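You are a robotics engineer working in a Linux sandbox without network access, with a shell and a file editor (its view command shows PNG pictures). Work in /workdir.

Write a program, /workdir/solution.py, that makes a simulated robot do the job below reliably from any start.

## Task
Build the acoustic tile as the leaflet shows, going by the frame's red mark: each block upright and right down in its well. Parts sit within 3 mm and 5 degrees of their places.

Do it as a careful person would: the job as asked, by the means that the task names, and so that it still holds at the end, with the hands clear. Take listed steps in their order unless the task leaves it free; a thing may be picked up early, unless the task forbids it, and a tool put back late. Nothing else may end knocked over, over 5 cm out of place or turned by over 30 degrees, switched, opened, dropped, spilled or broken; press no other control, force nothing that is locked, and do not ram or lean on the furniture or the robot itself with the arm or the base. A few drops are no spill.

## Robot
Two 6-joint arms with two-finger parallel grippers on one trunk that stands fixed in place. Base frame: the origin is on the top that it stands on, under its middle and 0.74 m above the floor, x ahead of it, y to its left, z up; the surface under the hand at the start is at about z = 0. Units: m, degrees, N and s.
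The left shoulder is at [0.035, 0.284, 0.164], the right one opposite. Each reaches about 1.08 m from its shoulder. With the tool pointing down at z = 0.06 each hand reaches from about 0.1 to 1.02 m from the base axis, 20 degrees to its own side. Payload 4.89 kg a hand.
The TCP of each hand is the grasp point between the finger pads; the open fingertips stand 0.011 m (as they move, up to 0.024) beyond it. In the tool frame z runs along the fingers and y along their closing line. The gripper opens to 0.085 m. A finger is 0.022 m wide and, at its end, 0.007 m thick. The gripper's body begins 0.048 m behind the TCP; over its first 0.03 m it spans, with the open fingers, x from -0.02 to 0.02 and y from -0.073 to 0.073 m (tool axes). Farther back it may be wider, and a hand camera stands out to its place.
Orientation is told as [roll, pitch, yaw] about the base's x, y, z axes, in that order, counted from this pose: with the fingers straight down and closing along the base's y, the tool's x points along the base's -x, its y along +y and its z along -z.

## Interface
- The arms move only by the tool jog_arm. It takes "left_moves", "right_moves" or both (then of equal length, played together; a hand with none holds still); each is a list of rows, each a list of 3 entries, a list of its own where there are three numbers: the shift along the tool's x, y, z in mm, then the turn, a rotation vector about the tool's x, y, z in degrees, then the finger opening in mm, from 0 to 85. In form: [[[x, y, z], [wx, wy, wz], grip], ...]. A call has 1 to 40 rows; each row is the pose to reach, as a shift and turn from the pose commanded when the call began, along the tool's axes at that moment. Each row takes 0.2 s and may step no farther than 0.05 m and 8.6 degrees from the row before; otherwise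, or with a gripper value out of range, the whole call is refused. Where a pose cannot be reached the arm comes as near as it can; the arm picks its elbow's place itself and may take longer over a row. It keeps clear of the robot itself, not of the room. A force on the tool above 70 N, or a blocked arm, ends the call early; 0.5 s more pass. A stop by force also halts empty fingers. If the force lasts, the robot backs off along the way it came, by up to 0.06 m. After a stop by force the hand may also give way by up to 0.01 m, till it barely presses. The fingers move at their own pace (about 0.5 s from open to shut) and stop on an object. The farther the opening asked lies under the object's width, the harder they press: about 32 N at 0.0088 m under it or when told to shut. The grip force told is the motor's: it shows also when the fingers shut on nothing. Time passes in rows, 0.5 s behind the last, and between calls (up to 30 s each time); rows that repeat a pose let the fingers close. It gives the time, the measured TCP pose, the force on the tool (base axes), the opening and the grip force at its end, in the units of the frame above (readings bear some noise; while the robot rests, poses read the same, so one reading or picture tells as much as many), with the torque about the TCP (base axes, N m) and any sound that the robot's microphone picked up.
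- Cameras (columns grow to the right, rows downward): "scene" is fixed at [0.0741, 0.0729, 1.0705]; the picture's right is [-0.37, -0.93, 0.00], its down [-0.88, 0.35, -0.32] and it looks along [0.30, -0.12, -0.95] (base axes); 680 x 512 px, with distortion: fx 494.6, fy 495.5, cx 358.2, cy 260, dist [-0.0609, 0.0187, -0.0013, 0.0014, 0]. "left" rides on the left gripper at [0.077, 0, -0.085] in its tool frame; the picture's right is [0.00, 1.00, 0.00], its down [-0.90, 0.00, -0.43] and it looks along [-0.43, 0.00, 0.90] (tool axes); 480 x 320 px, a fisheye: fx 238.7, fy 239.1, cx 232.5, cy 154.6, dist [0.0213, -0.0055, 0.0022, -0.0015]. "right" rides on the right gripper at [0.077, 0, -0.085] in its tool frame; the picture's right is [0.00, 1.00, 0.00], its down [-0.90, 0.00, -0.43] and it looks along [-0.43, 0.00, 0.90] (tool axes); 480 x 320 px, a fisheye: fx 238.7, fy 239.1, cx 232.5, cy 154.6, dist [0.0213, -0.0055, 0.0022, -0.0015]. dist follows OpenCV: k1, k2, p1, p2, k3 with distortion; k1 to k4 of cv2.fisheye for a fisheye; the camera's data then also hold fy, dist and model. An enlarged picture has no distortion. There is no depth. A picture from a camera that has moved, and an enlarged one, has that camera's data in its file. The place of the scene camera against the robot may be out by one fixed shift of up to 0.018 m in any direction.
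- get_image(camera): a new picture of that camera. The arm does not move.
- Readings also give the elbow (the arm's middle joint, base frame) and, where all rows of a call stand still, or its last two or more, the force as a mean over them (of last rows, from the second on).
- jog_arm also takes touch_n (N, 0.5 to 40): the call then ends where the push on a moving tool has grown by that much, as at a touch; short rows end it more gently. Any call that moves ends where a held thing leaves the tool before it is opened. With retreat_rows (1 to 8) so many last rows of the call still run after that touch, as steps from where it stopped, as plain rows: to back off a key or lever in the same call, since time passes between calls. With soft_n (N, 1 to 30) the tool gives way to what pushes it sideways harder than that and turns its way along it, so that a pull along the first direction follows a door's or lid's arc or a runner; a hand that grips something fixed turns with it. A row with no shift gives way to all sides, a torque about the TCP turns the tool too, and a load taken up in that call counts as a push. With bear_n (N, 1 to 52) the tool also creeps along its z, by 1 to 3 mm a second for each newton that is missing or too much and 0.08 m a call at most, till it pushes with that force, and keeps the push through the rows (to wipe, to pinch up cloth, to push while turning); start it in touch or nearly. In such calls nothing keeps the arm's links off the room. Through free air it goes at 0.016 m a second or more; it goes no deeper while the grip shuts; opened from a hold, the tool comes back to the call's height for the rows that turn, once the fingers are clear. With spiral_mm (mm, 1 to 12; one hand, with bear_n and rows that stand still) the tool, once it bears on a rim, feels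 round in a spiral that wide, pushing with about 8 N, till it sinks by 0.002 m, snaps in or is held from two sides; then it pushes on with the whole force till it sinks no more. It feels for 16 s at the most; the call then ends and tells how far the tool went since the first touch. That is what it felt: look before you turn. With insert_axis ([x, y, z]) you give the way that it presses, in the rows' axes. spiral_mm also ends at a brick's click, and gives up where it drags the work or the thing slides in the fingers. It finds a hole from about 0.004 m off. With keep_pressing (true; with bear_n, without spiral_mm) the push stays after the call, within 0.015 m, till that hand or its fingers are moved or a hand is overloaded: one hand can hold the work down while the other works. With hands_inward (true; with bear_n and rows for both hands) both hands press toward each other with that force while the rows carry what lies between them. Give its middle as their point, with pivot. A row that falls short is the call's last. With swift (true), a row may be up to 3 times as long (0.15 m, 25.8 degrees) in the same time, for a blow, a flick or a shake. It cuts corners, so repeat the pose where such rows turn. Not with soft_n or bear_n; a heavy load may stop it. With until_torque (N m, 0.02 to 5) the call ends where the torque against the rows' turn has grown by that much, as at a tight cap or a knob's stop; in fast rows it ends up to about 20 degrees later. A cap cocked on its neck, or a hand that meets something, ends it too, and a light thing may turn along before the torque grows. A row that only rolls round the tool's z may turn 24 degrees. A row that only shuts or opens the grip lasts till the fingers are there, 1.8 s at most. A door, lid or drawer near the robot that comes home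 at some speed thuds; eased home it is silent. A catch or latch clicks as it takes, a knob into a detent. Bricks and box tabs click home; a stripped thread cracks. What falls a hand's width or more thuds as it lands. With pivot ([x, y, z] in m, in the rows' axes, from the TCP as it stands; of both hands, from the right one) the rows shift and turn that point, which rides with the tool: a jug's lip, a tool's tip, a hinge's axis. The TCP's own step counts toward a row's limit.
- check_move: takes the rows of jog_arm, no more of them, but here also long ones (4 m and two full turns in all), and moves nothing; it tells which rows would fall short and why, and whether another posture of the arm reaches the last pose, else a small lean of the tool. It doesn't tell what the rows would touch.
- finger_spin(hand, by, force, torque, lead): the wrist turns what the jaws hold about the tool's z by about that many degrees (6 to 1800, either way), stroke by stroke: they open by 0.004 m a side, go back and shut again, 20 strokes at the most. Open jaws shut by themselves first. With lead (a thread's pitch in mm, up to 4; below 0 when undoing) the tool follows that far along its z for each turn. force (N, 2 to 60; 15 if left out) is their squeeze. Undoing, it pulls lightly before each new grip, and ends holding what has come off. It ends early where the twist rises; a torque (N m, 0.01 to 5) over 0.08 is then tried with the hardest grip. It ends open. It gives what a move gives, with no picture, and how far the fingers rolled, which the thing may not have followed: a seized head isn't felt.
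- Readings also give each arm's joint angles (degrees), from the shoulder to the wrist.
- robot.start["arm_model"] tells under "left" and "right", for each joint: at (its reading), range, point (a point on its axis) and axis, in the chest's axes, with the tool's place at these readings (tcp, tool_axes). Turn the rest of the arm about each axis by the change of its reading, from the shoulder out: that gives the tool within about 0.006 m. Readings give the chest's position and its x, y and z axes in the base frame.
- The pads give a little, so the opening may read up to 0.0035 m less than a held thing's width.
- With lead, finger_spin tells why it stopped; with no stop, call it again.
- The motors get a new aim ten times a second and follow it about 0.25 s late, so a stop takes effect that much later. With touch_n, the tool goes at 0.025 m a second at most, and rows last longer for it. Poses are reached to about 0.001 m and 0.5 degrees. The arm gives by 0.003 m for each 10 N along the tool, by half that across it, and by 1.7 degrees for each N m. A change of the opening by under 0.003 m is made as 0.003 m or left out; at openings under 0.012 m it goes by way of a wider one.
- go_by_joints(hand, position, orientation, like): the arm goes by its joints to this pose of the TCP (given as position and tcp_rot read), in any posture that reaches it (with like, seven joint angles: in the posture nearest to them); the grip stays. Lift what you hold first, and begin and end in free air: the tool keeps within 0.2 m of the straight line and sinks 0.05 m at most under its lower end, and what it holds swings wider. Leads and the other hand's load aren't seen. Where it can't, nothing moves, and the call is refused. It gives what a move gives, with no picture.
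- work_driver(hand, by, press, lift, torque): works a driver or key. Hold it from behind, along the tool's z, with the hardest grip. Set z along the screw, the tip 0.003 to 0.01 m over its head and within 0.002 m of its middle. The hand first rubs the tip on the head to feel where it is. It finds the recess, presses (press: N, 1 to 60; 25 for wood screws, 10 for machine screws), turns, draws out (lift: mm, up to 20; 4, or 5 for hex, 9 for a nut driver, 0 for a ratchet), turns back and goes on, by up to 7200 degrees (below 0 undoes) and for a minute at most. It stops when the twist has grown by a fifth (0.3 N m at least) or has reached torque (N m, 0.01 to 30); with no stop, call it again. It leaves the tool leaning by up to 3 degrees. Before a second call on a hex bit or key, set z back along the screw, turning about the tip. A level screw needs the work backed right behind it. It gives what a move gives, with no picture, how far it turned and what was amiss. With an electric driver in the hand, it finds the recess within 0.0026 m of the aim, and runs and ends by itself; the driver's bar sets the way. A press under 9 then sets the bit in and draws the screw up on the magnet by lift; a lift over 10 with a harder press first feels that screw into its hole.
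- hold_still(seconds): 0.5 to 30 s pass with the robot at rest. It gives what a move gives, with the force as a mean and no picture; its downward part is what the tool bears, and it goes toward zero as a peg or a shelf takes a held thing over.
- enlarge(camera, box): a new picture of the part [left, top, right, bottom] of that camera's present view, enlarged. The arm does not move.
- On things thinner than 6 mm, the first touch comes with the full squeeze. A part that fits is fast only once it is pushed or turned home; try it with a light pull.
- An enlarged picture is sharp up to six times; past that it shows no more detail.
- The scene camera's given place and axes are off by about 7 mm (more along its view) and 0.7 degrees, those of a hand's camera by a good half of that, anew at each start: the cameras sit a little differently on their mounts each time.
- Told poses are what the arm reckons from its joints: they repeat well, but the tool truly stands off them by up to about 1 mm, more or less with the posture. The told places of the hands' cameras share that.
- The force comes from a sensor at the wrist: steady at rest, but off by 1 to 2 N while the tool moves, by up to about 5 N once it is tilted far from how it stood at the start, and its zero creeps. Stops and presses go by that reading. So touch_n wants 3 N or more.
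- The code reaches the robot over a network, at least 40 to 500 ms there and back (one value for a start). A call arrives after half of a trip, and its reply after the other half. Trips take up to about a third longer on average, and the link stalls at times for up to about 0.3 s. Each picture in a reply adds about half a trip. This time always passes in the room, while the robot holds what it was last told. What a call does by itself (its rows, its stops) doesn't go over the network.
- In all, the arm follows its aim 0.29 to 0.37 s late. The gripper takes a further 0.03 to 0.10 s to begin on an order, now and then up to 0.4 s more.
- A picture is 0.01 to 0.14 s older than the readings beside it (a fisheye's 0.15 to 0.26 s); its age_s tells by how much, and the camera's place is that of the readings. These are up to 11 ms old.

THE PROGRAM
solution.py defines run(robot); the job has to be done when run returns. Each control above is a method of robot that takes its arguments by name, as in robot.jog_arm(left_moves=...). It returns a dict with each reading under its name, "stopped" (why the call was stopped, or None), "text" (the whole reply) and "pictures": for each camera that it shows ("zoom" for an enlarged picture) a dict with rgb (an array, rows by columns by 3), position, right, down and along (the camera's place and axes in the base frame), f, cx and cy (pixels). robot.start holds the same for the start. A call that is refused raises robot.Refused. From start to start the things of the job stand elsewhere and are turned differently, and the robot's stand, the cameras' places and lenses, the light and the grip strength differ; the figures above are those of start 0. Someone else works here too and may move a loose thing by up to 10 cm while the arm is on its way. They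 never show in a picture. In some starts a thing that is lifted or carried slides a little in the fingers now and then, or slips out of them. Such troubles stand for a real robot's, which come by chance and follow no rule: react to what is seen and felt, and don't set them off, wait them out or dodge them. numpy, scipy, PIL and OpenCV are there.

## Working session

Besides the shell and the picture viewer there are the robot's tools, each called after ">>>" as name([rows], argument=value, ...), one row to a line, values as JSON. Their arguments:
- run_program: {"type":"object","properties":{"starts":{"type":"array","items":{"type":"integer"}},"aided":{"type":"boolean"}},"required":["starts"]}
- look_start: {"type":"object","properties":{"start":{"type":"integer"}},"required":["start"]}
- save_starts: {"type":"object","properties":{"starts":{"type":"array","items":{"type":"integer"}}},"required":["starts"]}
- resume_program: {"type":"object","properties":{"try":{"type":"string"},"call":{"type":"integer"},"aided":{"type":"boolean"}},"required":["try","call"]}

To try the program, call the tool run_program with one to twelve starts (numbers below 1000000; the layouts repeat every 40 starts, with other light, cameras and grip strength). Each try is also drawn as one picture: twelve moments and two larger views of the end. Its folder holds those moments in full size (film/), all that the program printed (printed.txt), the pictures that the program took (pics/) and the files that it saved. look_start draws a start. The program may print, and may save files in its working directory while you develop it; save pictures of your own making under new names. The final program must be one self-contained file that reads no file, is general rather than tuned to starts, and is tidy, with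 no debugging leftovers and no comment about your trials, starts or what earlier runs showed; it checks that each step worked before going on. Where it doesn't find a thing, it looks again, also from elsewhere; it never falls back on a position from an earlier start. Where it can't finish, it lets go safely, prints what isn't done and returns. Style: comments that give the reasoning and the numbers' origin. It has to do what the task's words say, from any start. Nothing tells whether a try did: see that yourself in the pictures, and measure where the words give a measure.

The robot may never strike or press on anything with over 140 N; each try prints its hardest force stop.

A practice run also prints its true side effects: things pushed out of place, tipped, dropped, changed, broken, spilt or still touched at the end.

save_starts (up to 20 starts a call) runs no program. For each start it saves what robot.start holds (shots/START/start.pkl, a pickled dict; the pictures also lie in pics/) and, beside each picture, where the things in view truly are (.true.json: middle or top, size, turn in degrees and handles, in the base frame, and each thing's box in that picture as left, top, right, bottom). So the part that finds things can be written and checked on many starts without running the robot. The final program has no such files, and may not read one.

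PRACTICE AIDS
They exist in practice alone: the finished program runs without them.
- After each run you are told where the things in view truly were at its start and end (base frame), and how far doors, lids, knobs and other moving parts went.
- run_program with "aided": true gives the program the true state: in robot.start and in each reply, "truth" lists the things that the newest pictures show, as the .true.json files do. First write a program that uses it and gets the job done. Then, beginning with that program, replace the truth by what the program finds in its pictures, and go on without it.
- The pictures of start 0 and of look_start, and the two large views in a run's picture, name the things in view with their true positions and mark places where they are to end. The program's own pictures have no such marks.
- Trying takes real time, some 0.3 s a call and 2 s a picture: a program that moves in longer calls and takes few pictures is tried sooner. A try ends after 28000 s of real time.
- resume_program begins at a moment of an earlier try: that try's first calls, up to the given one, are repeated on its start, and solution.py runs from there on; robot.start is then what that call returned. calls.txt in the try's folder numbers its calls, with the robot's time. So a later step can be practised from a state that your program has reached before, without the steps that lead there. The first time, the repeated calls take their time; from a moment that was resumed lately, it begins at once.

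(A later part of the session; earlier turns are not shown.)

>>> run_program(starts=[4,7,17,34,18,19,20,21,23,24,26,27], aided=true)

```text
start 4: the program ran to its end; ended at 724 s after 412 calls; force stops 0; side effects: none; picture: runs/014_start4/film.png
truly, at the start (base frame, m): cream block middle [0.34, 0.26, 0.02], turned -85.0 degrees; cream block middle [0.263, 0.34, 0.02], turned -90.0 degrees; cream block middle [0.34, -0.28, 0.02], turned -84.0 degrees; cream block middle [0.263, -0.44, 0.02], turned -95.0 degrees; orange block middle [0.34, 0.34, 0.03], turned -89.0 degrees; orange block middle [0.263, 0.18, 0.03], turned -92.0 degrees; orange block middle [0.34, -0.44, 0.03], turned -86.0 degrees; orange block middle [0.263, -0.28, 0.03], turned -94.0 degrees; blue block middle [0.417, 0.26, 0.04], turned -86.0 degrees; blue block middle [0.34, 0.18, 0.04], turned -89.0 degrees; blue block middle [0.417, -0.28, 0.04], turned -85.0 degrees; blue block middle [0.34, -0.36, 0.04], turned -90.0 degrees; brown block middle [0.417, 0.34, 0.05], turned -91.0 degrees; brown block middle [0.417, 0.18, 0.05], turned -87.0 degrees; brown block middle [0.417, -0.36, 0.05], turned -84.0 degrees; brown block middle [0.417, -0.44, 0.05], turned -92.0 degrees
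truly, at the end (base frame, m): cream block middle [0.318, 0.017, 0.031], turned -91.0 degrees; cream block middle [0.362, -0.027, 0.031], turned -90.0 degrees; cream block middle [0.407, -0.072, 0.031], turned -90.0 degrees; cream block middle [0.273, -0.117, 0.031], turned -91.0 degrees; orange block middle [0.406, 0.017, 0.041], turned -90.0 degrees; orange block middle [0.273, -0.028, 0.041], turned -91.0 degrees; orange block middle [0.317, -0.071, 0.041], turned 0.0 degrees; orange block middle [0.362, -0.116, 0.041], turned -90.0 degrees; blue block middle [0.363, 0.017, 0.051], turned -90.0 degrees; blue block middle [0.318, -0.027, 0.051], turned -90.0 degrees; blue block middle [0.273, -0.072, 0.051], turned -90.0 degrees; blue block middle [0.407, -0.117, 0.051], turned -90.0 degrees; brown block middle [0.273, 0.017, 0.061], turned -90.0 degrees; brown block middle [0.406, -0.027, 0.061], turned -90.0 degrees; brown block middle [0.317, -0.116, 0.061], turned -90.0 degrees; brown block middle [0.362, -0.072, 0.061], turned -90.0 degrees
The tile is built: all 16 blocks were seen upright and right down in their wells.

start 7: the program ran to its end; ended at 681 s after 335 calls; force stops 0; side effects: none; picture: runs/014_start7/film.png
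truly, at the start (base frame, m): cream block middle [0.34, 0.41, 0.02], turned -85.0 degrees; cream block middle [0.263, 0.49, 0.02], turned -90.0 degrees; cream block middle [0.34, -0.13, 0.02], turned -84.0 degrees; cream block middle [0.263, -0.29, 0.02], turned -95.0 degrees; orange block middle [0.34, 0.49, 0.03], turned -89.0 degrees; orange block middle [0.263, 0.33, 0.03], turned -92.0 degrees; orange block middle [0.34, -0.29, 0.03], turned -86.0 degrees; orange block middle [0.263, -0.13, 0.03], turned -94.0 degrees; blue block middle [0.417, 0.41, 0.04], turned -86.0 degrees; blue block middle [0.34, 0.33, 0.04], turned -89.0 degrees; blue block middle [0.417, -0.13, 0.04], turned -85.0 degrees; blue block middle [0.34, -0.21, 0.04], turned -90.0 degrees; brown block middle [0.417, 0.49, 0.05], turned -91.0 degrees; brown block middle [0.417, 0.33, 0.05], turned -87.0 degrees; brown block middle [0.417, -0.21, 0.05], turned -84.0 degrees; brown block middle [0.417, -0.29, 0.05], turned -92.0 degrees
truly, at the end (base frame, m): cream block middle [0.318, 0.166, 0.031], turned -89.0 degrees; cream block middle [0.362, 0.121, 0.031], turned -90.0 degrees; cream block middle [0.407, 0.077, 0.031], turned -90.0 degrees; cream block middle [0.274, 0.033, 0.031], turned -91.0 degrees; orange block middle [0.407, 0.166, 0.041], turned -89.0 degrees; orange block middle [0.274, 0.122, 0.041], turned -90.0 degrees; orange block middle [0.318, 0.077, 0.041], turned -90.0 degrees; orange block middle [0.363, 0.033, 0.041], turned -90.0 degrees; blue block middle [0.318, 0.121, 0.051], turned -90.0 degrees; blue block middle [0.363, 0.166, 0.051], turned -90.0 degrees; blue block middle [0.121, -0.149, 0.02], turned -109.0 degrees; blue block middle [0.407, 0.033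, 0.051], turned -90.0 degrees; brown block middle [0.417, 0.49, 0.05], turned -91.0 degrees; brown block middle [0.417, 0.33, 0.05], turned -87.0 degrees; brown block middle [0.417, -0.21, 0.05], turned -84.0 degrees; brown block middle [0.417, -0.29, 0.05], turned -92.0 degrees
Not finished: no blue block was found that a hand can take. Still to do (rows from the red mark, columns from the right): blue in row 1, column 2; brown in row 1, column 4; brown in row 2, column 1; brown in row 3, column 2; brown in row 4, column 3.

start 17: the program ran to its end; ended at 913 s after 450 calls; force stops 0; side effects: none; picture: runs/014_start17/film.png
truly, at the start (base frame, m): cream block middle [0.34, 0.31, 0.02], turned -85.0 degrees; cream block middle [0.263, 0.39, 0.02], turned -90.0 degrees; cream block middle [0.34, -0.23, 0.02], turned -84.0 degrees; cream block middle [0.263, -0.39, 0.02], turned -95.0 degrees; orange block middle [0.34, 0.39, 0.03], turned -89.0 degrees; orange block middle [0.263, 0.23, 0.03], turned -92.0 degrees; orange block middle [0.34, -0.39, 0.03], turned -86.0 degrees; orange block middle [0.263, -0.23, 0.03], turned -94.0 degrees; blue block middle [0.417, 0.31, 0.04], turned -86.0 degrees; blue block middle [0.34, 0.23, 0.04], turned -89.0 degrees; blue block middle [0.417, -0.23, 0.04], turned -85.0 degrees; blue block middle [0.34, -0.31, 0.04], turned -90.0 degrees; brown block middle [0.417, 0.39, 0.05], turned -91.0 degrees; brown block middle [0.417, 0.23, 0.05], turned -87.0 degrees; brown block middle [0.417, -0.31, 0.05], turned -84.0 degrees; brown block middle [0.417, -0.39, 0.05], turned -92.0 degrees
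truly, at the end (base frame, m): cream block middle [0.318, 0.067, 0.031], turned -90.0 degrees; cream block middle [0.363, 0.022, 0.031], turned -90.0 degrees; cream block middle [0.407, -0.023, 0.031], turned -90.0 degrees; cream block middle [0.273, -0.067, 0.031], turned -90.0 degrees; orange block middle [0.407, 0.066, 0.041], turned -90.0 degrees; orange block middle [0.273, 0.022, 0.041], turned -90.0 degrees; orange block middle [0.318, -0.023, 0.041], turned -91.0 degrees; orange block middle [0.363, -0.067, 0.041], turned -90.0 degrees; blue block middle [0.318, 0.022, 0.051], turned -90.0 degrees; blue block middle [0.363, 0.066, 0.051], turned -89.0 degrees; blue block middle [0.274, -0.022, 0.051], turned -91.0 degrees; blue block middle [0.407, -0.067, 0.051], turned -90.0 degrees; brown block middle [0.273, 0.067, 0.061], turned -90.0 degrees; brown block middle [0.407, 0.022, 0.061], turned -90.0 degrees; brown block middle [0.318, -0.067, 0.061], turned -90.0 degrees; brown block middle [0.362, -0.023, 0.061], turned -180.0 degrees
The tile is built: all 16 blocks were seen upright and right down in their wells.

start 34: the program ran to its end; ended at 415 s after 244 calls; force stops 0; side effects: none; picture: runs/014_start34/film.png
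truly, at the start (base frame, m): cream block middle [0.29, 0.26, 0.02], turned -85.0 degrees; cream block middle [0.213, 0.34, 0.02], turned -90.0 degrees; cream block middle [0.291, -0.283, 0.02], turned -83.0 degrees; cream block middle [0.217, -0.444, 0.02], turned -94.0 degrees; orange block middle [0.29, 0.34, 0.03], turned -89.0 degrees; orange block middle [0.213, 0.18, 0.03], turned -91.0 degrees; orange block middle [0.294, -0.443, 0.03], turned -86.0 degrees; orange block middle [0.214, -0.284, 0.03], turned -93.0 degrees; blue block middle [0.367, 0.26, 0.04], turned -86.0 degrees; blue block middle [0.29, 0.18, 0.04], turned -89.0 degrees; blue block middle [0.368, -0.282, 0.04], turned -84.0 degrees; blue block middle [0.293, -0.363, 0.04], turned -89.0 degrees; brown block middle [0.383, 0.325, 0.05], turned 52.0 degrees; brown block middle [0.367, 0.18, 0.05], turned -87.0 degrees; brown block middle [0.37, -0.362, 0.05], turned -83.0 degrees; brown block middle [0.371, -0.442, 0.05], turned -91.0 degrees
truly, at the end (base frame, m): cream block middle [0.268, 0.017, 0.031], turned -89.0 degrees; cream block middle [0.312, -0.027, 0.031], turned -90.0 degrees; cream block middle [0.223, -0.117, 0.031], turned -90.0 degrees; cream block middle [0.357, -0.072, 0.031], turned -90.0 degrees; orange block middle [0.391, 0.079, 0.02], turned -83.0 degrees; orange block middle [0.223, -0.028, 0.041], turned -91.0 degrees; orange block middle [0.313, -0.116, 0.041], turned -90.0 degrees; orange block middle [0.268, -0.072, 0.041], turned -90.0 degrees; blue block middle [0.367, 0.26, 0.04], turned -86.0 degrees; blue block middle [0.29, 0.18, 0.04], turned -89.0 degrees; blue block middle [0.368, -0.282, 0.04], turned -84.0 degrees; blue block middle [0.293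, -0.363, 0.04], turned -89.0 degrees; brown block middle [0.383, 0.325, 0.05], turned 52.0 degrees; brown block middle [0.367, 0.18, 0.05], turned -87.0 degrees; brown block middle [0.37, -0.362, 0.05], turned -83.0 degrees; brown block middle [0.371, -0.442, 0.05], turned -91.0 degrees
Not finished: no orange block was found that a hand can take. Still to do (rows from the red mark, columns from the right): blue in row 1, column 2; brown in row 1, column 4; brown in row 2, column 1; blue in row 2, column 3; brown in row 3, column 2; blue in row 3, column 4; blue in row 4, column 1; brown in row 4, column 3; orange in row 4, column 4.

start 18: the program ran to its end; ended at 730 s after 407 calls; force stops 0; side effects: none; picture: runs/014_start18/film.png
truly, at the start (base frame, m): cream block middle [0.34, 0.36, 0.02], turned -85.0 degrees; cream block middle [0.263, 0.44, 0.02], turned -90.0 degrees; cream block middle [0.34, -0.18, 0.02], turned -84.0 degrees; cream block middle [0.263, -0.34, 0.02], turned -95.0 degrees; orange block middle [0.34, 0.44, 0.03], turned -89.0 degrees; orange block middle [0.263, 0.28, 0.03], turned -91.0 degrees; orange block middle [0.34, -0.34, 0.03], turned -86.0 degrees; orange block middle [0.263, -0.18, 0.03], turned -94.0 degrees; blue block middle [0.417, 0.36, 0.04], turned -86.0 degrees; blue block middle [0.34, 0.28, 0.04], turned -89.0 degrees; blue block middle [0.417, -0.18, 0.04], turned -85.0 degrees; blue block middle [0.34, -0.26, 0.04], turned -90.0 degrees; brown block middle [0.417, 0.44, 0.05], turned -91.0 degrees; brown block middle [0.417, 0.28, 0.05], turned -87.0 degrees; brown block middle [0.417, -0.26, 0.05], turned -84.0 degrees; brown block middle [0.417, -0.34, 0.05], turned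 -92.0 degrees
truly, at the end (base frame, m): cream block middle [0.318, 0.117, 0.031], turned -89.0 degrees; cream block middle [0.362, 0.073, 0.031], turned -90.0 degrees; cream block middle [0.407, 0.028, 0.031], turned -90.0 degrees; cream block middle [0.274, -0.017, 0.031], turned -91.0 degrees; orange block middle [0.407, 0.117, 0.041], turned -90.0 degrees; orange block middle [0.274, 0.072, 0.041], turned -91.0 degrees; orange block middle [0.318, 0.028, 0.041], turned -90.0 degrees; orange block middle [0.363, -0.017, 0.041], turned -90.0 degrees; blue block middle [0.318, 0.073, 0.051], turned -90.0 degrees; blue block middle [0.363, 0.117, 0.051], turned -89.0 degrees; blue block middle [0.273, 0.028, 0.051], turned -90.0 degrees; blue block middle [0.407, -0.016, 0.051], turned -90.0 degrees; brown block middle [0.273, 0.117, 0.061], turned -90.0 degrees; brown block middle [0.407, 0.073, 0.061], turned -90.0 degrees; brown block middle [0.318, -0.016, 0.061], turned -90.0 degrees; brown block middle [0.363, 0.028, 0.061], turned -90.0 degrees
The tile is built: all 16 blocks were seen upright and right down in their wells.

start 19: the program ran to its end; ended at 893 s after 447 calls; force stops 0; side effects: none; picture: runs/014_start19/film.png
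truly, at the start (base frame, m): cream block middle [0.29, 0.26, 0.02], turned -85.0 degrees; cream block middle [0.213, 0.34, 0.02], turned -90.0 degrees; cream block middle [0.29, -0.28, 0.02], turned -84.0 degrees; cream block middle [0.213, -0.44, 0.02], turned -95.0 degrees; orange block middle [0.29, 0.34, 0.03], turned -89.0 degrees; orange block middle [0.213, 0.18, 0.03], turned -91.0 degrees; orange block middle [0.29, -0.44, 0.03], turned -86.0 degrees; orange block middle [0.213, -0.28, 0.03], turned -94.0 degrees; blue block middle [0.367, 0.26, 0.04], turned -86.0 degrees; blue block middle [0.29, 0.18, 0.04], turned -89.0 degrees; blue block middle [0.367, -0.28, 0.04], turned -85.0 degrees; blue block middle [0.29, -0.36, 0.04], turned -90.0 degrees; brown block middle [0.367, 0.34, 0.05], turned -91.0 degrees; brown block middle [0.367, 0.18, 0.05], turned -87.0 degrees; brown block middle [0.367, -0.36, 0.05], turned -84.0 degrees; brown block middle [0.367, -0.44, 0.05], turned -92.0 degrees
truly, at the end (base frame, m): cream block middle [0.268, 0.017, 0.031], turned -89.0 degrees; cream block middle [0.313, -0.028, 0.031], turned 91.0 degrees; cream block middle [0.224, -0.116, 0.031], turned -90.0 degrees; cream block middle [0.357, -0.073, 0.031], turned -90.0 degrees; orange block middle [0.357, 0.017, 0.041], turned -90.0 degrees; orange block middle [0.223, -0.028, 0.041], turned -91.0 degrees; orange block middle [0.268, -0.072, 0.041], turned 0.0 degrees; orange block middle [0.313, -0.117, 0.041], turned -90.0 degrees; blue block middle [0.268, -0.027, 0.051], turned -89.0 degrees; blue block middle [0.313, 0.017, 0.051], turned -90.0 degrees; blue block middle [0.224, -0.073, 0.051], turned -91.0 degrees; blue block middle [0.357,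 -0.117, 0.051], turned -90.0 degrees; brown block middle [0.223, 0.017, 0.061], turned -90.0 degrees; brown block middle [0.356, -0.028, 0.061], turned -90.0 degrees; brown block middle [0.268, -0.117, 0.061], turned -90.0 degrees; brown block middle [0.312, -0.073, 0.061], turned -90.0 degrees
The tile is built: all 16 blocks were seen upright and right down in their wells.

start 20: the program ran to its end; ended at 787 s after 460 calls; force stops 0; side effects: none; picture: runs/014_start20/film.png
truly, at the start (base frame, m): cream block middle [0.34, 0.26, 0.02], turned -85.0 degrees; cream block middle [0.263, 0.34, 0.02], turned -90.0 degrees; cream block middle [0.34, -0.28, 0.02], turned -84.0 degrees; cream block middle [0.263, -0.44, 0.02], turned -95.0 degrees; orange block middle [0.34, 0.34, 0.03], turned -89.0 degrees; orange block middle [0.263, 0.18, 0.03], turned -91.0 degrees; orange block middle [0.34, -0.44, 0.03], turned -86.0 degrees; orange block middle [0.263, -0.28, 0.03], turned -94.0 degrees; blue block middle [0.417, 0.26, 0.04], turned -86.0 degrees; blue block middle [0.34, 0.18, 0.04], turned -89.0 degrees; blue block middle [0.417, -0.28, 0.04], turned -85.0 degrees; blue block middle [0.34, -0.36, 0.04], turned -90.0 degrees; brown block middle [0.417, 0.34, 0.05], turned -91.0 degrees; brown block middle [0.417, 0.18, 0.05], turned -87.0 degrees; brown block middle [0.417, -0.36, 0.05], turned -84.0 degrees; brown block middle [0.417, -0.44, 0.05], turned -92.0 degrees
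truly, at the end (base frame, m): cream block middle [0.317, 0.016, 0.031], turned -90.0 degrees; cream block middle [0.362, -0.028, 0.031], turned -90.0 degrees; cream block middle [0.273, -0.117, 0.031], turned -90.0 degrees; cream block middle [0.406, -0.072, 0.031], turned -91.0 degrees; orange block middle [0.407, 0.016, 0.041], turned -90.0 degrees; orange block middle [0.273, -0.028, 0.041], turned -89.0 degrees; orange block middle [0.318, -0.072, 0.041], turned -90.0 degrees; orange block middle [0.363, -0.116, 0.041], turned -90.0 degrees; blue block middle [0.317, -0.028, 0.051], turned -89.0 degrees; blue block middle [0.362, 0.016, 0.051], turned -89.0 degrees; blue block middle [0.273, -0.072, 0.051], turned 1.0 degrees; blue block middle [0.406, -0.117, 0.051], turned -90.0 degrees; brown block middle [0.274, 0.016, 0.061], turned -90.0 degrees; brown block middle [0.407, -0.028, 0.061], turned -90.0 degrees; brown block middle [0.318, -0.116, 0.061], turned -90.0 degrees; brown block middle [0.362, -0.073, 0.061], turned -89.0 degrees
The tile is built: all 16 blocks were seen upright and right down in their wells.

start 21: the program ran to its end; ended at 859 s after 504 calls; force stops 0; side effects: none; picture: runs/014_start21/film.png
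truly, at the start (base frame, m): cream block middle [0.34, 0.31, 0.02], turned -85.0 degrees; cream block middle [0.263, 0.39, 0.02], turned -90.0 degrees; cream block middle [0.34, -0.23, 0.02], turned -84.0 degrees; cream block middle [0.263, -0.39, 0.02], turned -95.0 degrees; orange block middle [0.34, 0.39, 0.03], turned -89.0 degrees; orange block middle [0.263, 0.23, 0.03], turned -92.0 degrees; orange block middle [0.34, -0.39, 0.03], turned -86.0 degrees; orange block middle [0.263, -0.23, 0.03], turned -94.0 degrees; blue block middle [0.417, 0.31, 0.04], turned -86.0 degrees; blue block middle [0.34, 0.23, 0.04], turned -89.0 degrees; blue block middle [0.417, -0.23, 0.04], turned -85.0 degrees; blue block middle [0.34, -0.31, 0.04], turned -90.0 degrees; brown block middle [0.417, 0.39, 0.05], turned -91.0 degrees; brown block middle [0.417, 0.23, 0.05], turned -87.0 degrees; brown block middle [0.417, -0.31, 0.05], turned -84.0 degrees; brown block middle [0.417, -0.39, 0.05], turned -92.0 degrees
truly, at the end (base frame, m): cream block middle [0.318, 0.067, 0.031], turned -90.0 degrees; cream block middle [0.362, 0.023, 0.031], turned -90.0 degrees; cream block middle [0.407, -0.022, 0.031], turned -90.0 degrees; cream block middle [0.273, -0.066, 0.031], turned -90.0 degrees; orange block middle [0.407, 0.067, 0.041], turned -90.0 degrees; orange block middle [0.273, 0.023, 0.041], turned -92.0 degrees; orange block middle [0.318, -0.022, 0.041], turned -90.0 degrees; orange block middle [0.362, -0.067, 0.041], turned -90.0 degrees; blue block middle [0.318, 0.023, 0.051], turned 179.0 degrees; blue block middle [0.362, 0.067, 0.051], turned -90.0 degrees; blue block middle [0.273, -0.022, 0.051], turned -90.0 degrees; blue block middle [0.407,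 -0.067, 0.051], turned -90.0 degrees; brown block middle [0.273, 0.067, 0.061], turned -90.0 degrees; brown block middle [0.407, 0.022, 0.061], turned -90.0 degrees; brown block middle [0.318, -0.067, 0.061], turned -90.0 degrees; brown block middle [0.362, -0.023, 0.061], turned -90.0 degrees
The tile is built: all 16 blocks were seen upright and right down in their wells.

start 23: the program ran to its end; ended at 568 s after 300 calls; force stops 0; side effects: none; picture: runs/014_start23/film.png
truly, at the start (base frame, m): cream block middle [0.34, 0.31, 0.02], turned -85.0 degrees; cream block middle [0.263, 0.39, 0.02], turned -90.0 degrees; cream block middle [0.34, -0.23, 0.02], turned -84.0 degrees; cream block middle [0.263, -0.39, 0.02], turned -95.0 degrees; orange block middle [0.34, 0.39, 0.03], turned -89.0 degrees; orange block middle [0.263, 0.23, 0.03], turned -91.0 degrees; orange block middle [0.34, -0.39, 0.03], turned -86.0 degrees; orange block middle [0.263, -0.23, 0.03], turned -94.0 degrees; blue block middle [0.417, 0.31, 0.04], turned -86.0 degrees; blue block middle [0.34, 0.23, 0.04], turned -89.0 degrees; blue block middle [0.417, -0.23, 0.04], turned -85.0 degrees; blue block middle [0.34, -0.31, 0.04], turned -90.0 degrees; brown block middle [0.417, 0.39, 0.05], turned -91.0 degrees; brown block middle [0.417, 0.23, 0.05], turned -87.0 degrees; brown block middle [0.417, -0.31, 0.05], turned -84.0 degrees; brown block middle [0.417, -0.39, 0.05], turned -92.0 degrees
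truly, at the end (base frame, m): cream block middle [0.318, 0.066, 0.031], turned -90.0 degrees; cream block middle [0.363, 0.022, 0.031], turned -90.0 degrees; cream block middle [0.407, -0.022, 0.031], turned -88.0 degrees; cream block middle [0.274, -0.067, 0.031], turned -91.0 degrees; orange block middle [0.407, 0.067, 0.041], turned -90.0 degrees; orange block middle [0.274, 0.022, 0.041], turned -91.0 degrees; orange block middle [0.318, -0.023, 0.041], turned -90.0 degrees; orange block middle [0.363, -0.067, 0.041], turned -90.0 degrees; blue block middle [0.318, 0.021, 0.051], turned -90.0 degrees; blue block middle [0.362, 0.066, 0.051], turned -90.0 degrees; blue block middle [0.083, 0.022, 0.035], turned -58.0 degrees; blue block middle [0.407, -0.067, 0.051], turned -90.0 degrees; brown block middle [0.417, 0.39, 0.05], turned -91.0 degrees; brown block middle [0.417, 0.23, 0.05], turned -87.0 degrees; brown block middle [0.417, -0.31, 0.05], turned -84.0 degrees; brown block middle [0.417, -0.39, 0.05], turned -92.0 degrees
Not finished: no blue block was found that a hand can take. Still to do (rows from the red mark, columns from the right): blue in row 1, column 2; brown in row 1, column 4; brown in row 2, column 1; brown in row 3, column 2; brown in row 4, column 3.

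start 24: the program ran to its end; ended at 735 s after 442 calls; force stops 0; side effects: none; picture: runs/014_start24/film.png
truly, at the start (base frame, m): cream block middle [0.34, 0.31, 0.02], turned -85.0 degrees; cream block middle [0.263, 0.39, 0.02], turned -90.0 degrees; cream block middle [0.34, -0.23, 0.02], turned -84.0 degrees; cream block middle [0.263, -0.39, 0.02], turned -95.0 degrees; orange block middle [0.34, 0.39, 0.03], turned -89.0 degrees; orange block middle [0.263, 0.23, 0.03], turned -91.0 degrees; orange block middle [0.34, -0.39, 0.03], turned -86.0 degrees; orange block middle [0.263, -0.23, 0.03], turned -94.0 degrees; blue block middle [0.417, 0.31, 0.04], turned -86.0 degrees; blue block middle [0.34, 0.23, 0.04], turned -89.0 degrees; blue block middle [0.417, -0.23, 0.04], turned -85.0 degrees; blue block middle [0.34, -0.31, 0.04], turned -90.0 degrees; brown block middle [0.426, 0.409, 0.05], turned 170.0 degrees; brown block middle [0.417, 0.23, 0.05], turned -87.0 degrees; brown block middle [0.417, -0.31, 0.05], turned -84.0 degrees; brown block middle [0.417, -0.39, 0.05], turned -92.0 degrees
truly, at the end (base frame, m): cream block middle [0.317, 0.067, 0.031], turned -90.0 degrees; cream block middle [0.362, 0.023, 0.031], turned -90.0 degrees; cream block middle [0.407, -0.022, 0.031], turned -90.0 degrees; cream block middle [0.273, -0.067, 0.031], turned -91.0 degrees; orange block middle [0.406, 0.067, 0.041], turned -90.0 degrees; orange block middle [0.273, 0.022, 0.041], turned -90.0 degrees; orange block middle [0.318, -0.022, 0.041], turned 1.0 degrees; orange block middle [0.362, -0.066, 0.041], turned -90.0 degrees; blue block middle [0.318, 0.023, 0.051], turned -90.0 degrees; blue block middle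 [0.362, 0.067, 0.051], turned -89.0 degrees; blue block middle [0.407, -0.066, 0.051], turned -90.0 degrees; blue block middle [0.273, -0.022, 0.051], turned 90.0 degrees; brown block middle [0.273, 0.067, 0.061], turned 180.0 degrees; brown block middle [0.406, 0.023, 0.061], turned -90.0 degrees; brown block middle [0.318, -0.067, 0.061], turned -90.0 degrees; brown block middle [0.363, -0.023, 0.061], turned -90.0 degrees
The tile is built: all 16 blocks were seen upright and right down in their wells.

start 26: the program ran to its end; ended at 573 s after 333 calls; force stops 0; side effects: none; picture: runs/014_start26/film.png
truly, at the start (base frame, m): cream block middle [0.34, 0.26, 0.02], turned -85.0 degrees; cream block middle [0.263, 0.34, 0.02], turned -90.0 degrees; cream block middle [0.34, -0.28, 0.02], turned -84.0 degrees; cream block middle [0.263, -0.44, 0.02], turned -95.0 degrees; orange block middle [0.34, 0.34, 0.03], turned -89.0 degrees; orange block middle [0.263, 0.18, 0.03], turned -92.0 degrees; orange block middle [0.34, -0.44, 0.03], turned -86.0 degrees; orange block middle [0.263, -0.28, 0.03], turned -94.0 degrees; blue block middle [0.417, 0.26, 0.04], turned -86.0 degrees; blue block middle [0.34, 0.18, 0.04], turned -89.0 degrees; blue block middle [0.417, -0.28, 0.04], turned -85.0 degrees; blue block middle [0.34, -0.36, 0.04], turned -90.0 degrees; brown block middle [0.417, 0.34, 0.05], turned -91.0 degrees; brown block middle [0.417, 0.18, 0.05], turned -87.0 degrees; brown block middle [0.417, -0.36, 0.05], turned -84.0 degrees; brown block middle [0.417, -0.44, 0.05], turned -92.0 degrees
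truly, at the end (base frame, m): cream block middle [0.318, 0.017, 0.031], turned -89.0 degrees; cream block middle [0.362, -0.028, 0.031], turned -90.0 degrees; cream block middle [0.407, -0.072, 0.031], turned -91.0 degrees; cream block middle [0.274, -0.117, 0.031], turned -90.0 degrees; orange block middle [0.407, 0.016, 0.041], turned -90.0 degrees; orange block middle [0.274, -0.028, 0.041], turned -90.0 degrees; orange block middle [0.318, -0.072, 0.041], turned -90.0 degrees; orange block middle [0.362, -0.117, 0.041], turned -90.0 degrees; blue block middle [0.317, -0.028, 0.051], turned -90.0 degrees; blue block middle [0.363, 0.016, 0.051], turned -90.0 degrees; blue block middle [0.273, -0.073, 0.051], turned -90.0 degrees; blue block middle [0.406, -0.117, 0.051], turned -90.0 degrees; brown block middle [0.273, 0.017, 0.061], turned -90.0 degrees; brown block middle [0.407, -0.028, 0.061], turned -90.0 degrees; brown block middle [0.317, -0.117, 0.061], turned -90.0 degrees; brown block middle [0.362, -0.073, 0.061], turned -90.0 degrees
The tile is built: all 16 blocks were seen upright and right down in their wells.

start 27: the program ran to its end; ended at 789 s after 408 calls; force stops 0; side effects: none; picture: runs/014_start27/film.png
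truly, at the start (base frame, m): cream block middle [0.34, 0.36, 0.02], turned -85.0 degrees; cream block middle [0.263, 0.44, 0.02], turned -90.0 degrees; cream block middle [0.34, -0.18, 0.02], turned -84.0 degrees; cream block middle [0.263, -0.34, 0.02], turned -95.0 degrees; orange block middle [0.34, 0.44, 0.03], turned -89.0 degrees; orange block middle [0.263, 0.28, 0.03], turned -92.0 degrees; orange block middle [0.34, -0.34, 0.03], turned -86.0 degrees; orange block middle [0.263, -0.18, 0.03], turned -94.0 degrees; blue block middle [0.417, 0.36, 0.04], turned -86.0 degrees; blue block middle [0.34, 0.28, 0.04], turned -89.0 degrees; blue block middle [0.417, -0.18, 0.04], turned -85.0 degrees; blue block middle [0.34, -0.26, 0.04], turned -90.0 degrees; brown block middle [0.417, 0.44, 0.05], turned -91.0 degrees; brown block middle [0.417, 0.28, 0.05], turned -87.0 degrees; brown block middle [0.417, -0.26, 0.05], turned -84.0 degrees; brown block middle [0.417, -0.34, 0.05], turned -92.0 degrees
truly, at the end (base frame, m): cream block middle [0.319, 0.118, 0.031], turned -90.0 degrees; cream block middle [0.362, 0.074, 0.031], turned -90.0 degrees; cream block middle [0.407, 0.028, 0.031], turned -91.0 degrees; cream block middle [0.273, -0.016, 0.031], turned -91.0 degrees; orange block middle [0.407, 0.117, 0.041], turned -90.0 degrees; orange block middle [0.273, 0.073, 0.041], turned -90.0 degrees; orange block middle [0.362, -0.016, 0.041], turned -90.0 degrees; orange block middle [0.318, 0.028, 0.041], turned -90.0 degrees; blue block middle [0.318, 0.073, 0.051], turned -90.0 degrees; blue block middle [0.363, 0.117, 0.051], turned -90.0 degrees; blue block middle [0.273, 0.029, 0.051], turned -90.0 degrees; blue block middle [0.407, -0.016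, 0.051], turned -89.0 degrees; brown block middle [0.274, 0.118, 0.061], turned -90.0 degrees; brown block middle [0.407, 0.073, 0.061], turned -180.0 degrees; brown block middle [0.317, -0.016, 0.061], turned -90.0 degrees; brown block middle [0.362, 0.028, 0.061], turned -90.0 degrees
The tile is built: all 16 blocks were seen upright and right down in their wells.
```

```bash
cd /workdir; python3 dev/odd.py 014_start7 014_start34 014_start23 | cut -c1-190
```

```text
== 014_start23
[  86.3 #45]   held moved [-0.4, -0.1, 2.9] turn 0.4 merit 0.89 in tool [0.0, -0.1, 29.0] ERR[-0.5, 0.0, 1.0] truetilt 2
[ 160.2 #84] FORCED SLIP at [267.8, 389.4, 146.4] cream
[ 161.4 #85]   SLIPPED [272.1, 370.9, 161.7]
[ 161.4 #85] SEARCH ['cream'] [0.2721 0.3709 0.1617]
[ 163.8 #88]   discover 1 0.4s ['cream@[263.9, 389.3, 17.7] tilt0.0 yaw-0 ERR[0.9, 0.3, -2.3] truetilt 0'] []
[ 163.8 #89] check: left hand would fall short: row 9, 10, 11, 12, 13 (row 9: joint 6 at its end (1 is at the shoulder); short by 0.002 m and 30.0 degrees; another posture of the arm reaches
[ 227.7 #120]   held moved [-2.4, -0.7, 5.4] turn 3.6 merit 1.00 in tool [-2.2, -0.7, 33.4] ERR[0.5, -0.2, -1.4] truetilt 3
[ 257.7 #136] SOUND heard thud
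[ 259.4 #137] FORCED SLIP at [363.0, -68.0, 164.6] orange
[ 260.6 #138]   SLIPPED [362.3, -67.6, 127.2]
[ 260.6 #138] SEARCH ['orange'] [ 0.3623 -0.0676  0.1272]
[ 263.0 #141]   discover 1 0.2s [] []
[ 268.3 #144]   discover 2 3.0s ['orange@[369.9, -65.1, 50.1] tilt59.0 yaw-158 ERR[0.9, -1.1, -0.9] truetilt 59'] []
[ 301.5 #155]   held moved [1.3, -0.7, 3.8] turn 2.9 merit 0.96 in tool [-3.6, -0.7, 26.7] ERR[-1.0, -0.8, 0.1] truetilt 3
[ 332.2 #172]   held moved [-0.5, -0.9, 3.8] turn 0.3 merit 1.00 in tool [-0.0, -0.9, 35.2] ERR[0.1, -1.0, -0.7] truetilt 0
[ 403.3 #210]   held moved [-0.1, -0.9, 19.1] turn 0.3 merit 1.00 in tool [0.7, -0.9, 38.2] ERR[0.9, -1.2, -1.1] truetilt 0
[ 528.1 #279] FORCED SLIP at [273.9, -23.5, 196.6] blue
[ 529.3 #280]   SLIPPED [274.4, -23.5, 186.8]
[ 529.3 #280] SEARCH ['blue'] [ 0.2744 -0.0235  0.1868]
[ 531.4 #283]   discover 1 0.2s [] []
[ 536.6 #286]   discover 2 2.6s [] []
[ 536.6 #287] check: right hand would fall short: row 13 (row 13: joint 6 at its end (1 is at the shoulder); short by 0.001 m and 50.0 degrees; another posture of the arm reaches the last po
[ 544.5 #290]   discover 1 0.3s ['blue@[83.5, 21.1, 37.7] tilt0.0 yaw31 ERR[0.5, -0.9, 2.7] truetilt 0'] []
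[ 544.5 #290] plan  1.6s None
[ 544.5 #290] SEARCH ['blue'] [0.08345023 0.02114939 0.03766405]
[ 550.4 #293]   discover 1 0.7s ['blue@[89.8, 25.8, 37.4] tilt0.0 yaw30 ERR[6.8, 3.8, 2.4] truetilt 0'] []
[ 550.4 #293] plan  1.2s None
[ 550.4 #293] SEARCH ['blue'] [0.08982353 0.02582072 0.0373634 ]
[ 555.0 #296]   discover 1 0.8s ['blue@[82.5, 22.0, 37.5] tilt0.0 yaw33 ERR[-0.5, -0.0, 2.5] truetilt 0'] []
[ 555.0 #296] plan  1.6s None
[ 555.0 #296] SEARCH ['blue'] [0.08245702 0.02196237 0.03748453]
[ 560.1 #299]   discover 1 0.9s ['blue@[83.6, 22.2, 37.5] tilt0.0 yaw32 ERR[0.6, 0.2, 2.5] truetilt 0'] []
[ 560.1 #299] plan  1.9s None
== 014_start34
[ 134.9 #81] SOUND heard thud
[ 136.4 #82] FORCED SLIP at [298.5, 63.8, 162.2] cream
[ 137.3 #83]   SLIPPED [318.7, -10.3, 161.0]
[ 137.3 #83] SEARCH ['cream'] [ 0.3187 -0.0103  0.161 ]
[ 139.7 #86]   discover 1 0.0s ['cream@[223.8, -72.7, 31.0] tilt0.0 yaw0 ERR[0.8, 44.3, -0.0] truetilt 0'] []
[ 152.3 #93]   PICK FAILED 0.0561
[ 152.3 #93] SEARCH ['cream'] [ 0.22297777 -0.06632441  0.03123873]
[ 161.5 #97]   discover 1 0.3s ['cream@[276.7, 72.1, 17.4] tilt0.0 yaw91 ERR[-2.3, -1.9, 2.4] truetilt 0'] []
[ 180.5 #108]   held moved [-1.8, 0.2, 4.4] turn 0.0 merit 0.89 in tool [-1.0, 0.2, 30.2] ERR[-0.1, -1.0, -1.1] truetilt 1
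[ 250.5 #153] check: right hand would fall short: row 7 (row 7: the arm would meet the robot's body; short by 0.019 m and 0.0 degrees; another posture of the arm reaches the last pose)
[ 301.8 #184] FORCED SLIP at [353.7, 34.3, 165.6] orange
[ 302.7 #185]   SLIPPED [358.2, 16.9, 153.6]
[ 302.7 #185] SEARCH ['orange'] [0.3582 0.0169 0.1536]
[ 304.7 #188]   discover 1 0.5s ['orange@[378.4, 72.5, 27.8] tilt0.0 yaw11 ERR[-11.6, -6.5, 7.8] truetilt 90'] []
[ 308.3 #191]   GONE ['orange@[378.4, 72.5, 27.8] tilt0.0 yaw11']
[ 308.3 #191]   PICK FAILED 0.0564
[ 308.3 #191] SEARCH ['orange'] [0.3784157  0.0724833  0.02780341]
[ 310.9 #194]   discover 1 0.9s ['orange@[394.6, 79.1, 27.4] tilt0.0 yaw9 ERR[4.6, 0.1, 7.4] truetilt 90'] []
[ 325.1 #201]   PICK FAILED 0.0564
[ 325.1 #201] SEARCH ['orange'] [0.39317585 0.08315804 0.02737786]
[ 329.4 #204]   discover 1 0.8s ['orange@[390.2, 78.3, 22.4] tilt90.0 yaw7 ERR[-0.8, -0.7, 2.4] truetilt 90'] []
[ 337.2 #206] check: right hand would fall short: row 9 (row 9: the arm would meet the robot's body; short by 0.015 m and 0.0 degrees; another posture of the arm reaches the last pose)
[ 367.0 #224] check: right hand would fall short: row 16, 17, 18 (row 16: the arm would meet the other arm; short by 0.034 m and 13.0 degrees; no clear posture reaches the last pose from her
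[ 376.7 #226] check: left hand would fall short: row 20, 21, 22, 23 (row 20: the arm would meet the robot's body; short by 0.025 m and 9.0 degrees; no clear posture reaches the last pose fro
[ 376.7 #226] plan  4.4s None
[ 376.7 #226] SEARCH ['orange'] [0.39023633 0.07827523 0.02237789]
[ 380.6 #229]   discover 1 0.6s ['orange@[390.1, 78.2, 22.3] tilt90.0 yaw7 ERR[-0.9, -0.8, 2.3] truetilt 90'] []
[ 380.6 #230] check: left hand would fall short: row 17, 18, 19, 20 (row 17: the arm would meet the robot's body; short by 0.015 m and 6.0 degrees; no clear posture reaches the last pose fro
[ 389.6 #232] check: right hand would fall short: row 14, 15, 16 (row 14: the arm would meet the other arm; short by 0.025 m and 9.0 degrees; no clear posture reaches the last pose from here
[ 389.6 #232] plan  4.5s None
[ 389.6 #232] SEARCH ['orange'] [0.39005445 0.07820771 0.02228604]
[ 393.6 #235]   discover 1 0.6s ['orange@[390.3, 78.2, 22.4] tilt90.0 yaw7 ERR[-0.7, -0.8, 2.4] truetilt 90'] []
[ 393.6 #236] check: left hand would fall short: row 17, 18, 19, 20 (row 17: the arm would meet the robot's body; short by 0.026 m and 10.0 degrees; no clear posture reaches the last pose fr
[ 402.6 #238] check: right hand would fall short: row 15, 16, 17 (row 15: the arm would meet the other arm; short by 0.033 m and 13.0 degrees; no clear posture reaches the last pose from her
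[ 402.6 #238] plan  4.5s None
[ 402.6 #238] SEARCH ['orange'] [0.3902539  0.07816642 0.02235733]
[ 406.6 #241]   discover 1 0.4s ['orange@[390.5, 78.4, 22.3] tilt90.0 yaw7 ERR[-0.5, -0.6, 2.3] truetilt 90'] []
[ 406.6 #242] check: left hand would fall short: row 17, 18, 19, 20 (row 17: the arm would meet the robot's body; short by 0.017 m and 7.0 degrees; no clear posture reaches the last pose fro
[ 415.1 #244] check: right hand would fall short: row 14, 15, 16 (row 14: the arm would meet the other arm; short by 0.024 m and 9.0 degrees; no clear posture reaches the last pose from here
[ 415.1 #244] plan  4.0s None
== 014_start7
[ 161.6 #77]   PICK FAILED 0.0558
[ 161.6 #77] SEARCH ['cream'] [0.26348003 0.48978736 0.01801079]
[ 167.0 #80]   discover 1 0.4s ['cream@[299.4, 401.1, 17.9] tilt0.0 yaw2 ERR[0.4, -0.9, -2.1] truetilt 0'] []
[ 231.4 #109] FORCED SLIP at [340.9, -130.2, 92.2] cream
[ 232.7 #110]   SLIPPED [340.7, -130.2, 146.3]
[ 232.7 #110] SEARCH ['cream'] [ 0.3407 -0.1302  0.1463]
[ 235.5 #113]   discover 1 0.3s ['cream@[340.3, -131.6, 18.0] tilt0.0 yaw5 ERR[0.3, -1.6, -2.0] truetilt 0'] []
[ 401.1 #197] FORCED SLIP at [266.6, 329.0, 88.0] orange
[ 402.4 #198]   SLIPPED [267.1, 329.5, 148.7]
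[ 402.4 #198] SEARCH ['orange'] [0.2671 0.3295 0.1487]
[ 405.5 #201]   discover 1 0.3s ['orange@[262.7, 328.8, 27.7] tilt0.0 yaw-2 ERR[-0.3, -0.2, -2.3] truetilt 0'] []
[ 567.8 #283] FORCED SLIP at [304.6, 31.9, 196.7] blue
[ 569.1 #284]   SLIPPED [274.1, 75.7, 197.9]
[ 569.1 #284] SEARCH ['blue'] [0.2741 0.0757 0.1979]
[ 578.8 #288]   discover 1 0.1s [] []
[ 584.3 #291]   discover 2 2.2s ['blue@[140.8, -80.8, 105.4] tilt48.2 yaw177 ERR[19.8, 68.2, 85.4] truetilt 90'] []
[ 598.2 #295]   GONE ['blue@[140.8, -80.8, 105.4] tilt48.2 yaw177']
[ 598.2 #295]   PICK FAILED 0.0562
[ 598.2 #295] SEARCH ['blue'] [ 0.14084841 -0.08079369  0.10535386]
[ 604.4 #298]   discover 1 0.8s ['blue@[121.2, -149.2, 22.5] tilt90.0 yaw86 ERR[0.2, -0.2, 2.5] truetilt 90'] []
[ 604.4 #298] plan  1.0s None
[ 604.4 #298] SEARCH ['blue'] [ 0.12122494 -0.14915518  0.0225019 ]
[ 609.5 #301]   discover 1 0.3s ['blue@[122.7, -161.0, 37.8] tilt0.0 yaw-3 ERR[1.7, -12.0, 17.8] truetilt 90'] []
[ 616.1 #304]   GONE ['blue@[122.7, -161.0, 37.8] tilt0.0 yaw-3']
[ 616.1 #304]   PICK FAILED 0.0562
[ 616.1 #304] SEARCH ['blue'] [ 0.12274866 -0.16100701  0.03780528]
[ 621.8 #307]   discover 1 0.8s ['blue@[121.7, -149.9, 23.3] tilt90.0 yaw86 ERR[0.7, -0.9, 3.3] truetilt 90'] []
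[ 621.8 #307] plan  1.4s None
[ 621.8 #307] SEARCH ['blue'] [ 0.12171887 -0.14994819  0.02331289]
[ 626.9 #310]   discover 1 0.3s ['blue@[122.5, -161.0, 37.4] tilt0.0 yaw86 ERR[1.5, -12.0, 17.4] truetilt 90'] []
[ 631.7 #313]   GONE ['blue@[122.5, -161.0, 37.4] tilt0.0 yaw86']
[ 631.7 #313]   PICK FAILED 0.0562
[ 631.7 #313] SEARCH ['blue'] [ 0.12246459 -0.16104596  0.03735307]
[ 635.5 #316]   discover 1 0.5s ['blue@[122.6, -162.9, 37.7] tilt0.0 yaw86 ERR[1.6, -13.9, 17.7] truetilt 90'] []
[ 635.5 #317] check: right hand would fall short: row 14, 15, 16 (row 14: joint 6 at its end (1 is at the shoulder); short by 0.014 m and 56.0 degrees; another posture of the arm reaches the
[ 643.6 #320]   GONE ['blue@[122.6, -162.9, 37.7] tilt0.0 yaw86']
[ 643.6 #320]   PICK FAILED 0.0562
[ 643.6 #320] SEARCH ['blue'] [ 0.12264597 -0.16288593  0.03767796]
[ 649.4 #323]   discover 1 0.8s ['blue@[121.7, -149.8, 23.5] tilt90.0 yaw86 ERR[0.7, -0.8, 3.5] truetilt 90'] []
[ 649.4 #323] plan  1.4s None
[ 649.4 #323] SEARCH ['blue'] [ 0.12165872 -0.1498278   0.02349365]
[ 654.7 #326]   discover 1 0.5s ['blue@[122.6, -161.2, 37.7] tilt0.0 yaw86 ERR[1.6, -12.2, 17.7] truetilt 90'] []
[ 665.7 #330]   GONE ['blue@[122.6, -161.2, 37.7] tilt0.0 yaw86']
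[ 665.7 #330]   PICK FAILED 0.0562
[ 665.7 #330] SEARCH ['blue'] [ 0.12261066 -0.16116799  0.03774158]
[ 674.9 #334]   discover 1 0.5s ['blue@[121.6, -150.0, 23.6] tilt90.0 yaw86 ERR[0.6, -1.0, 3.6] truetilt 90'] []
[ 674.9 #334] plan  0.8s None
```

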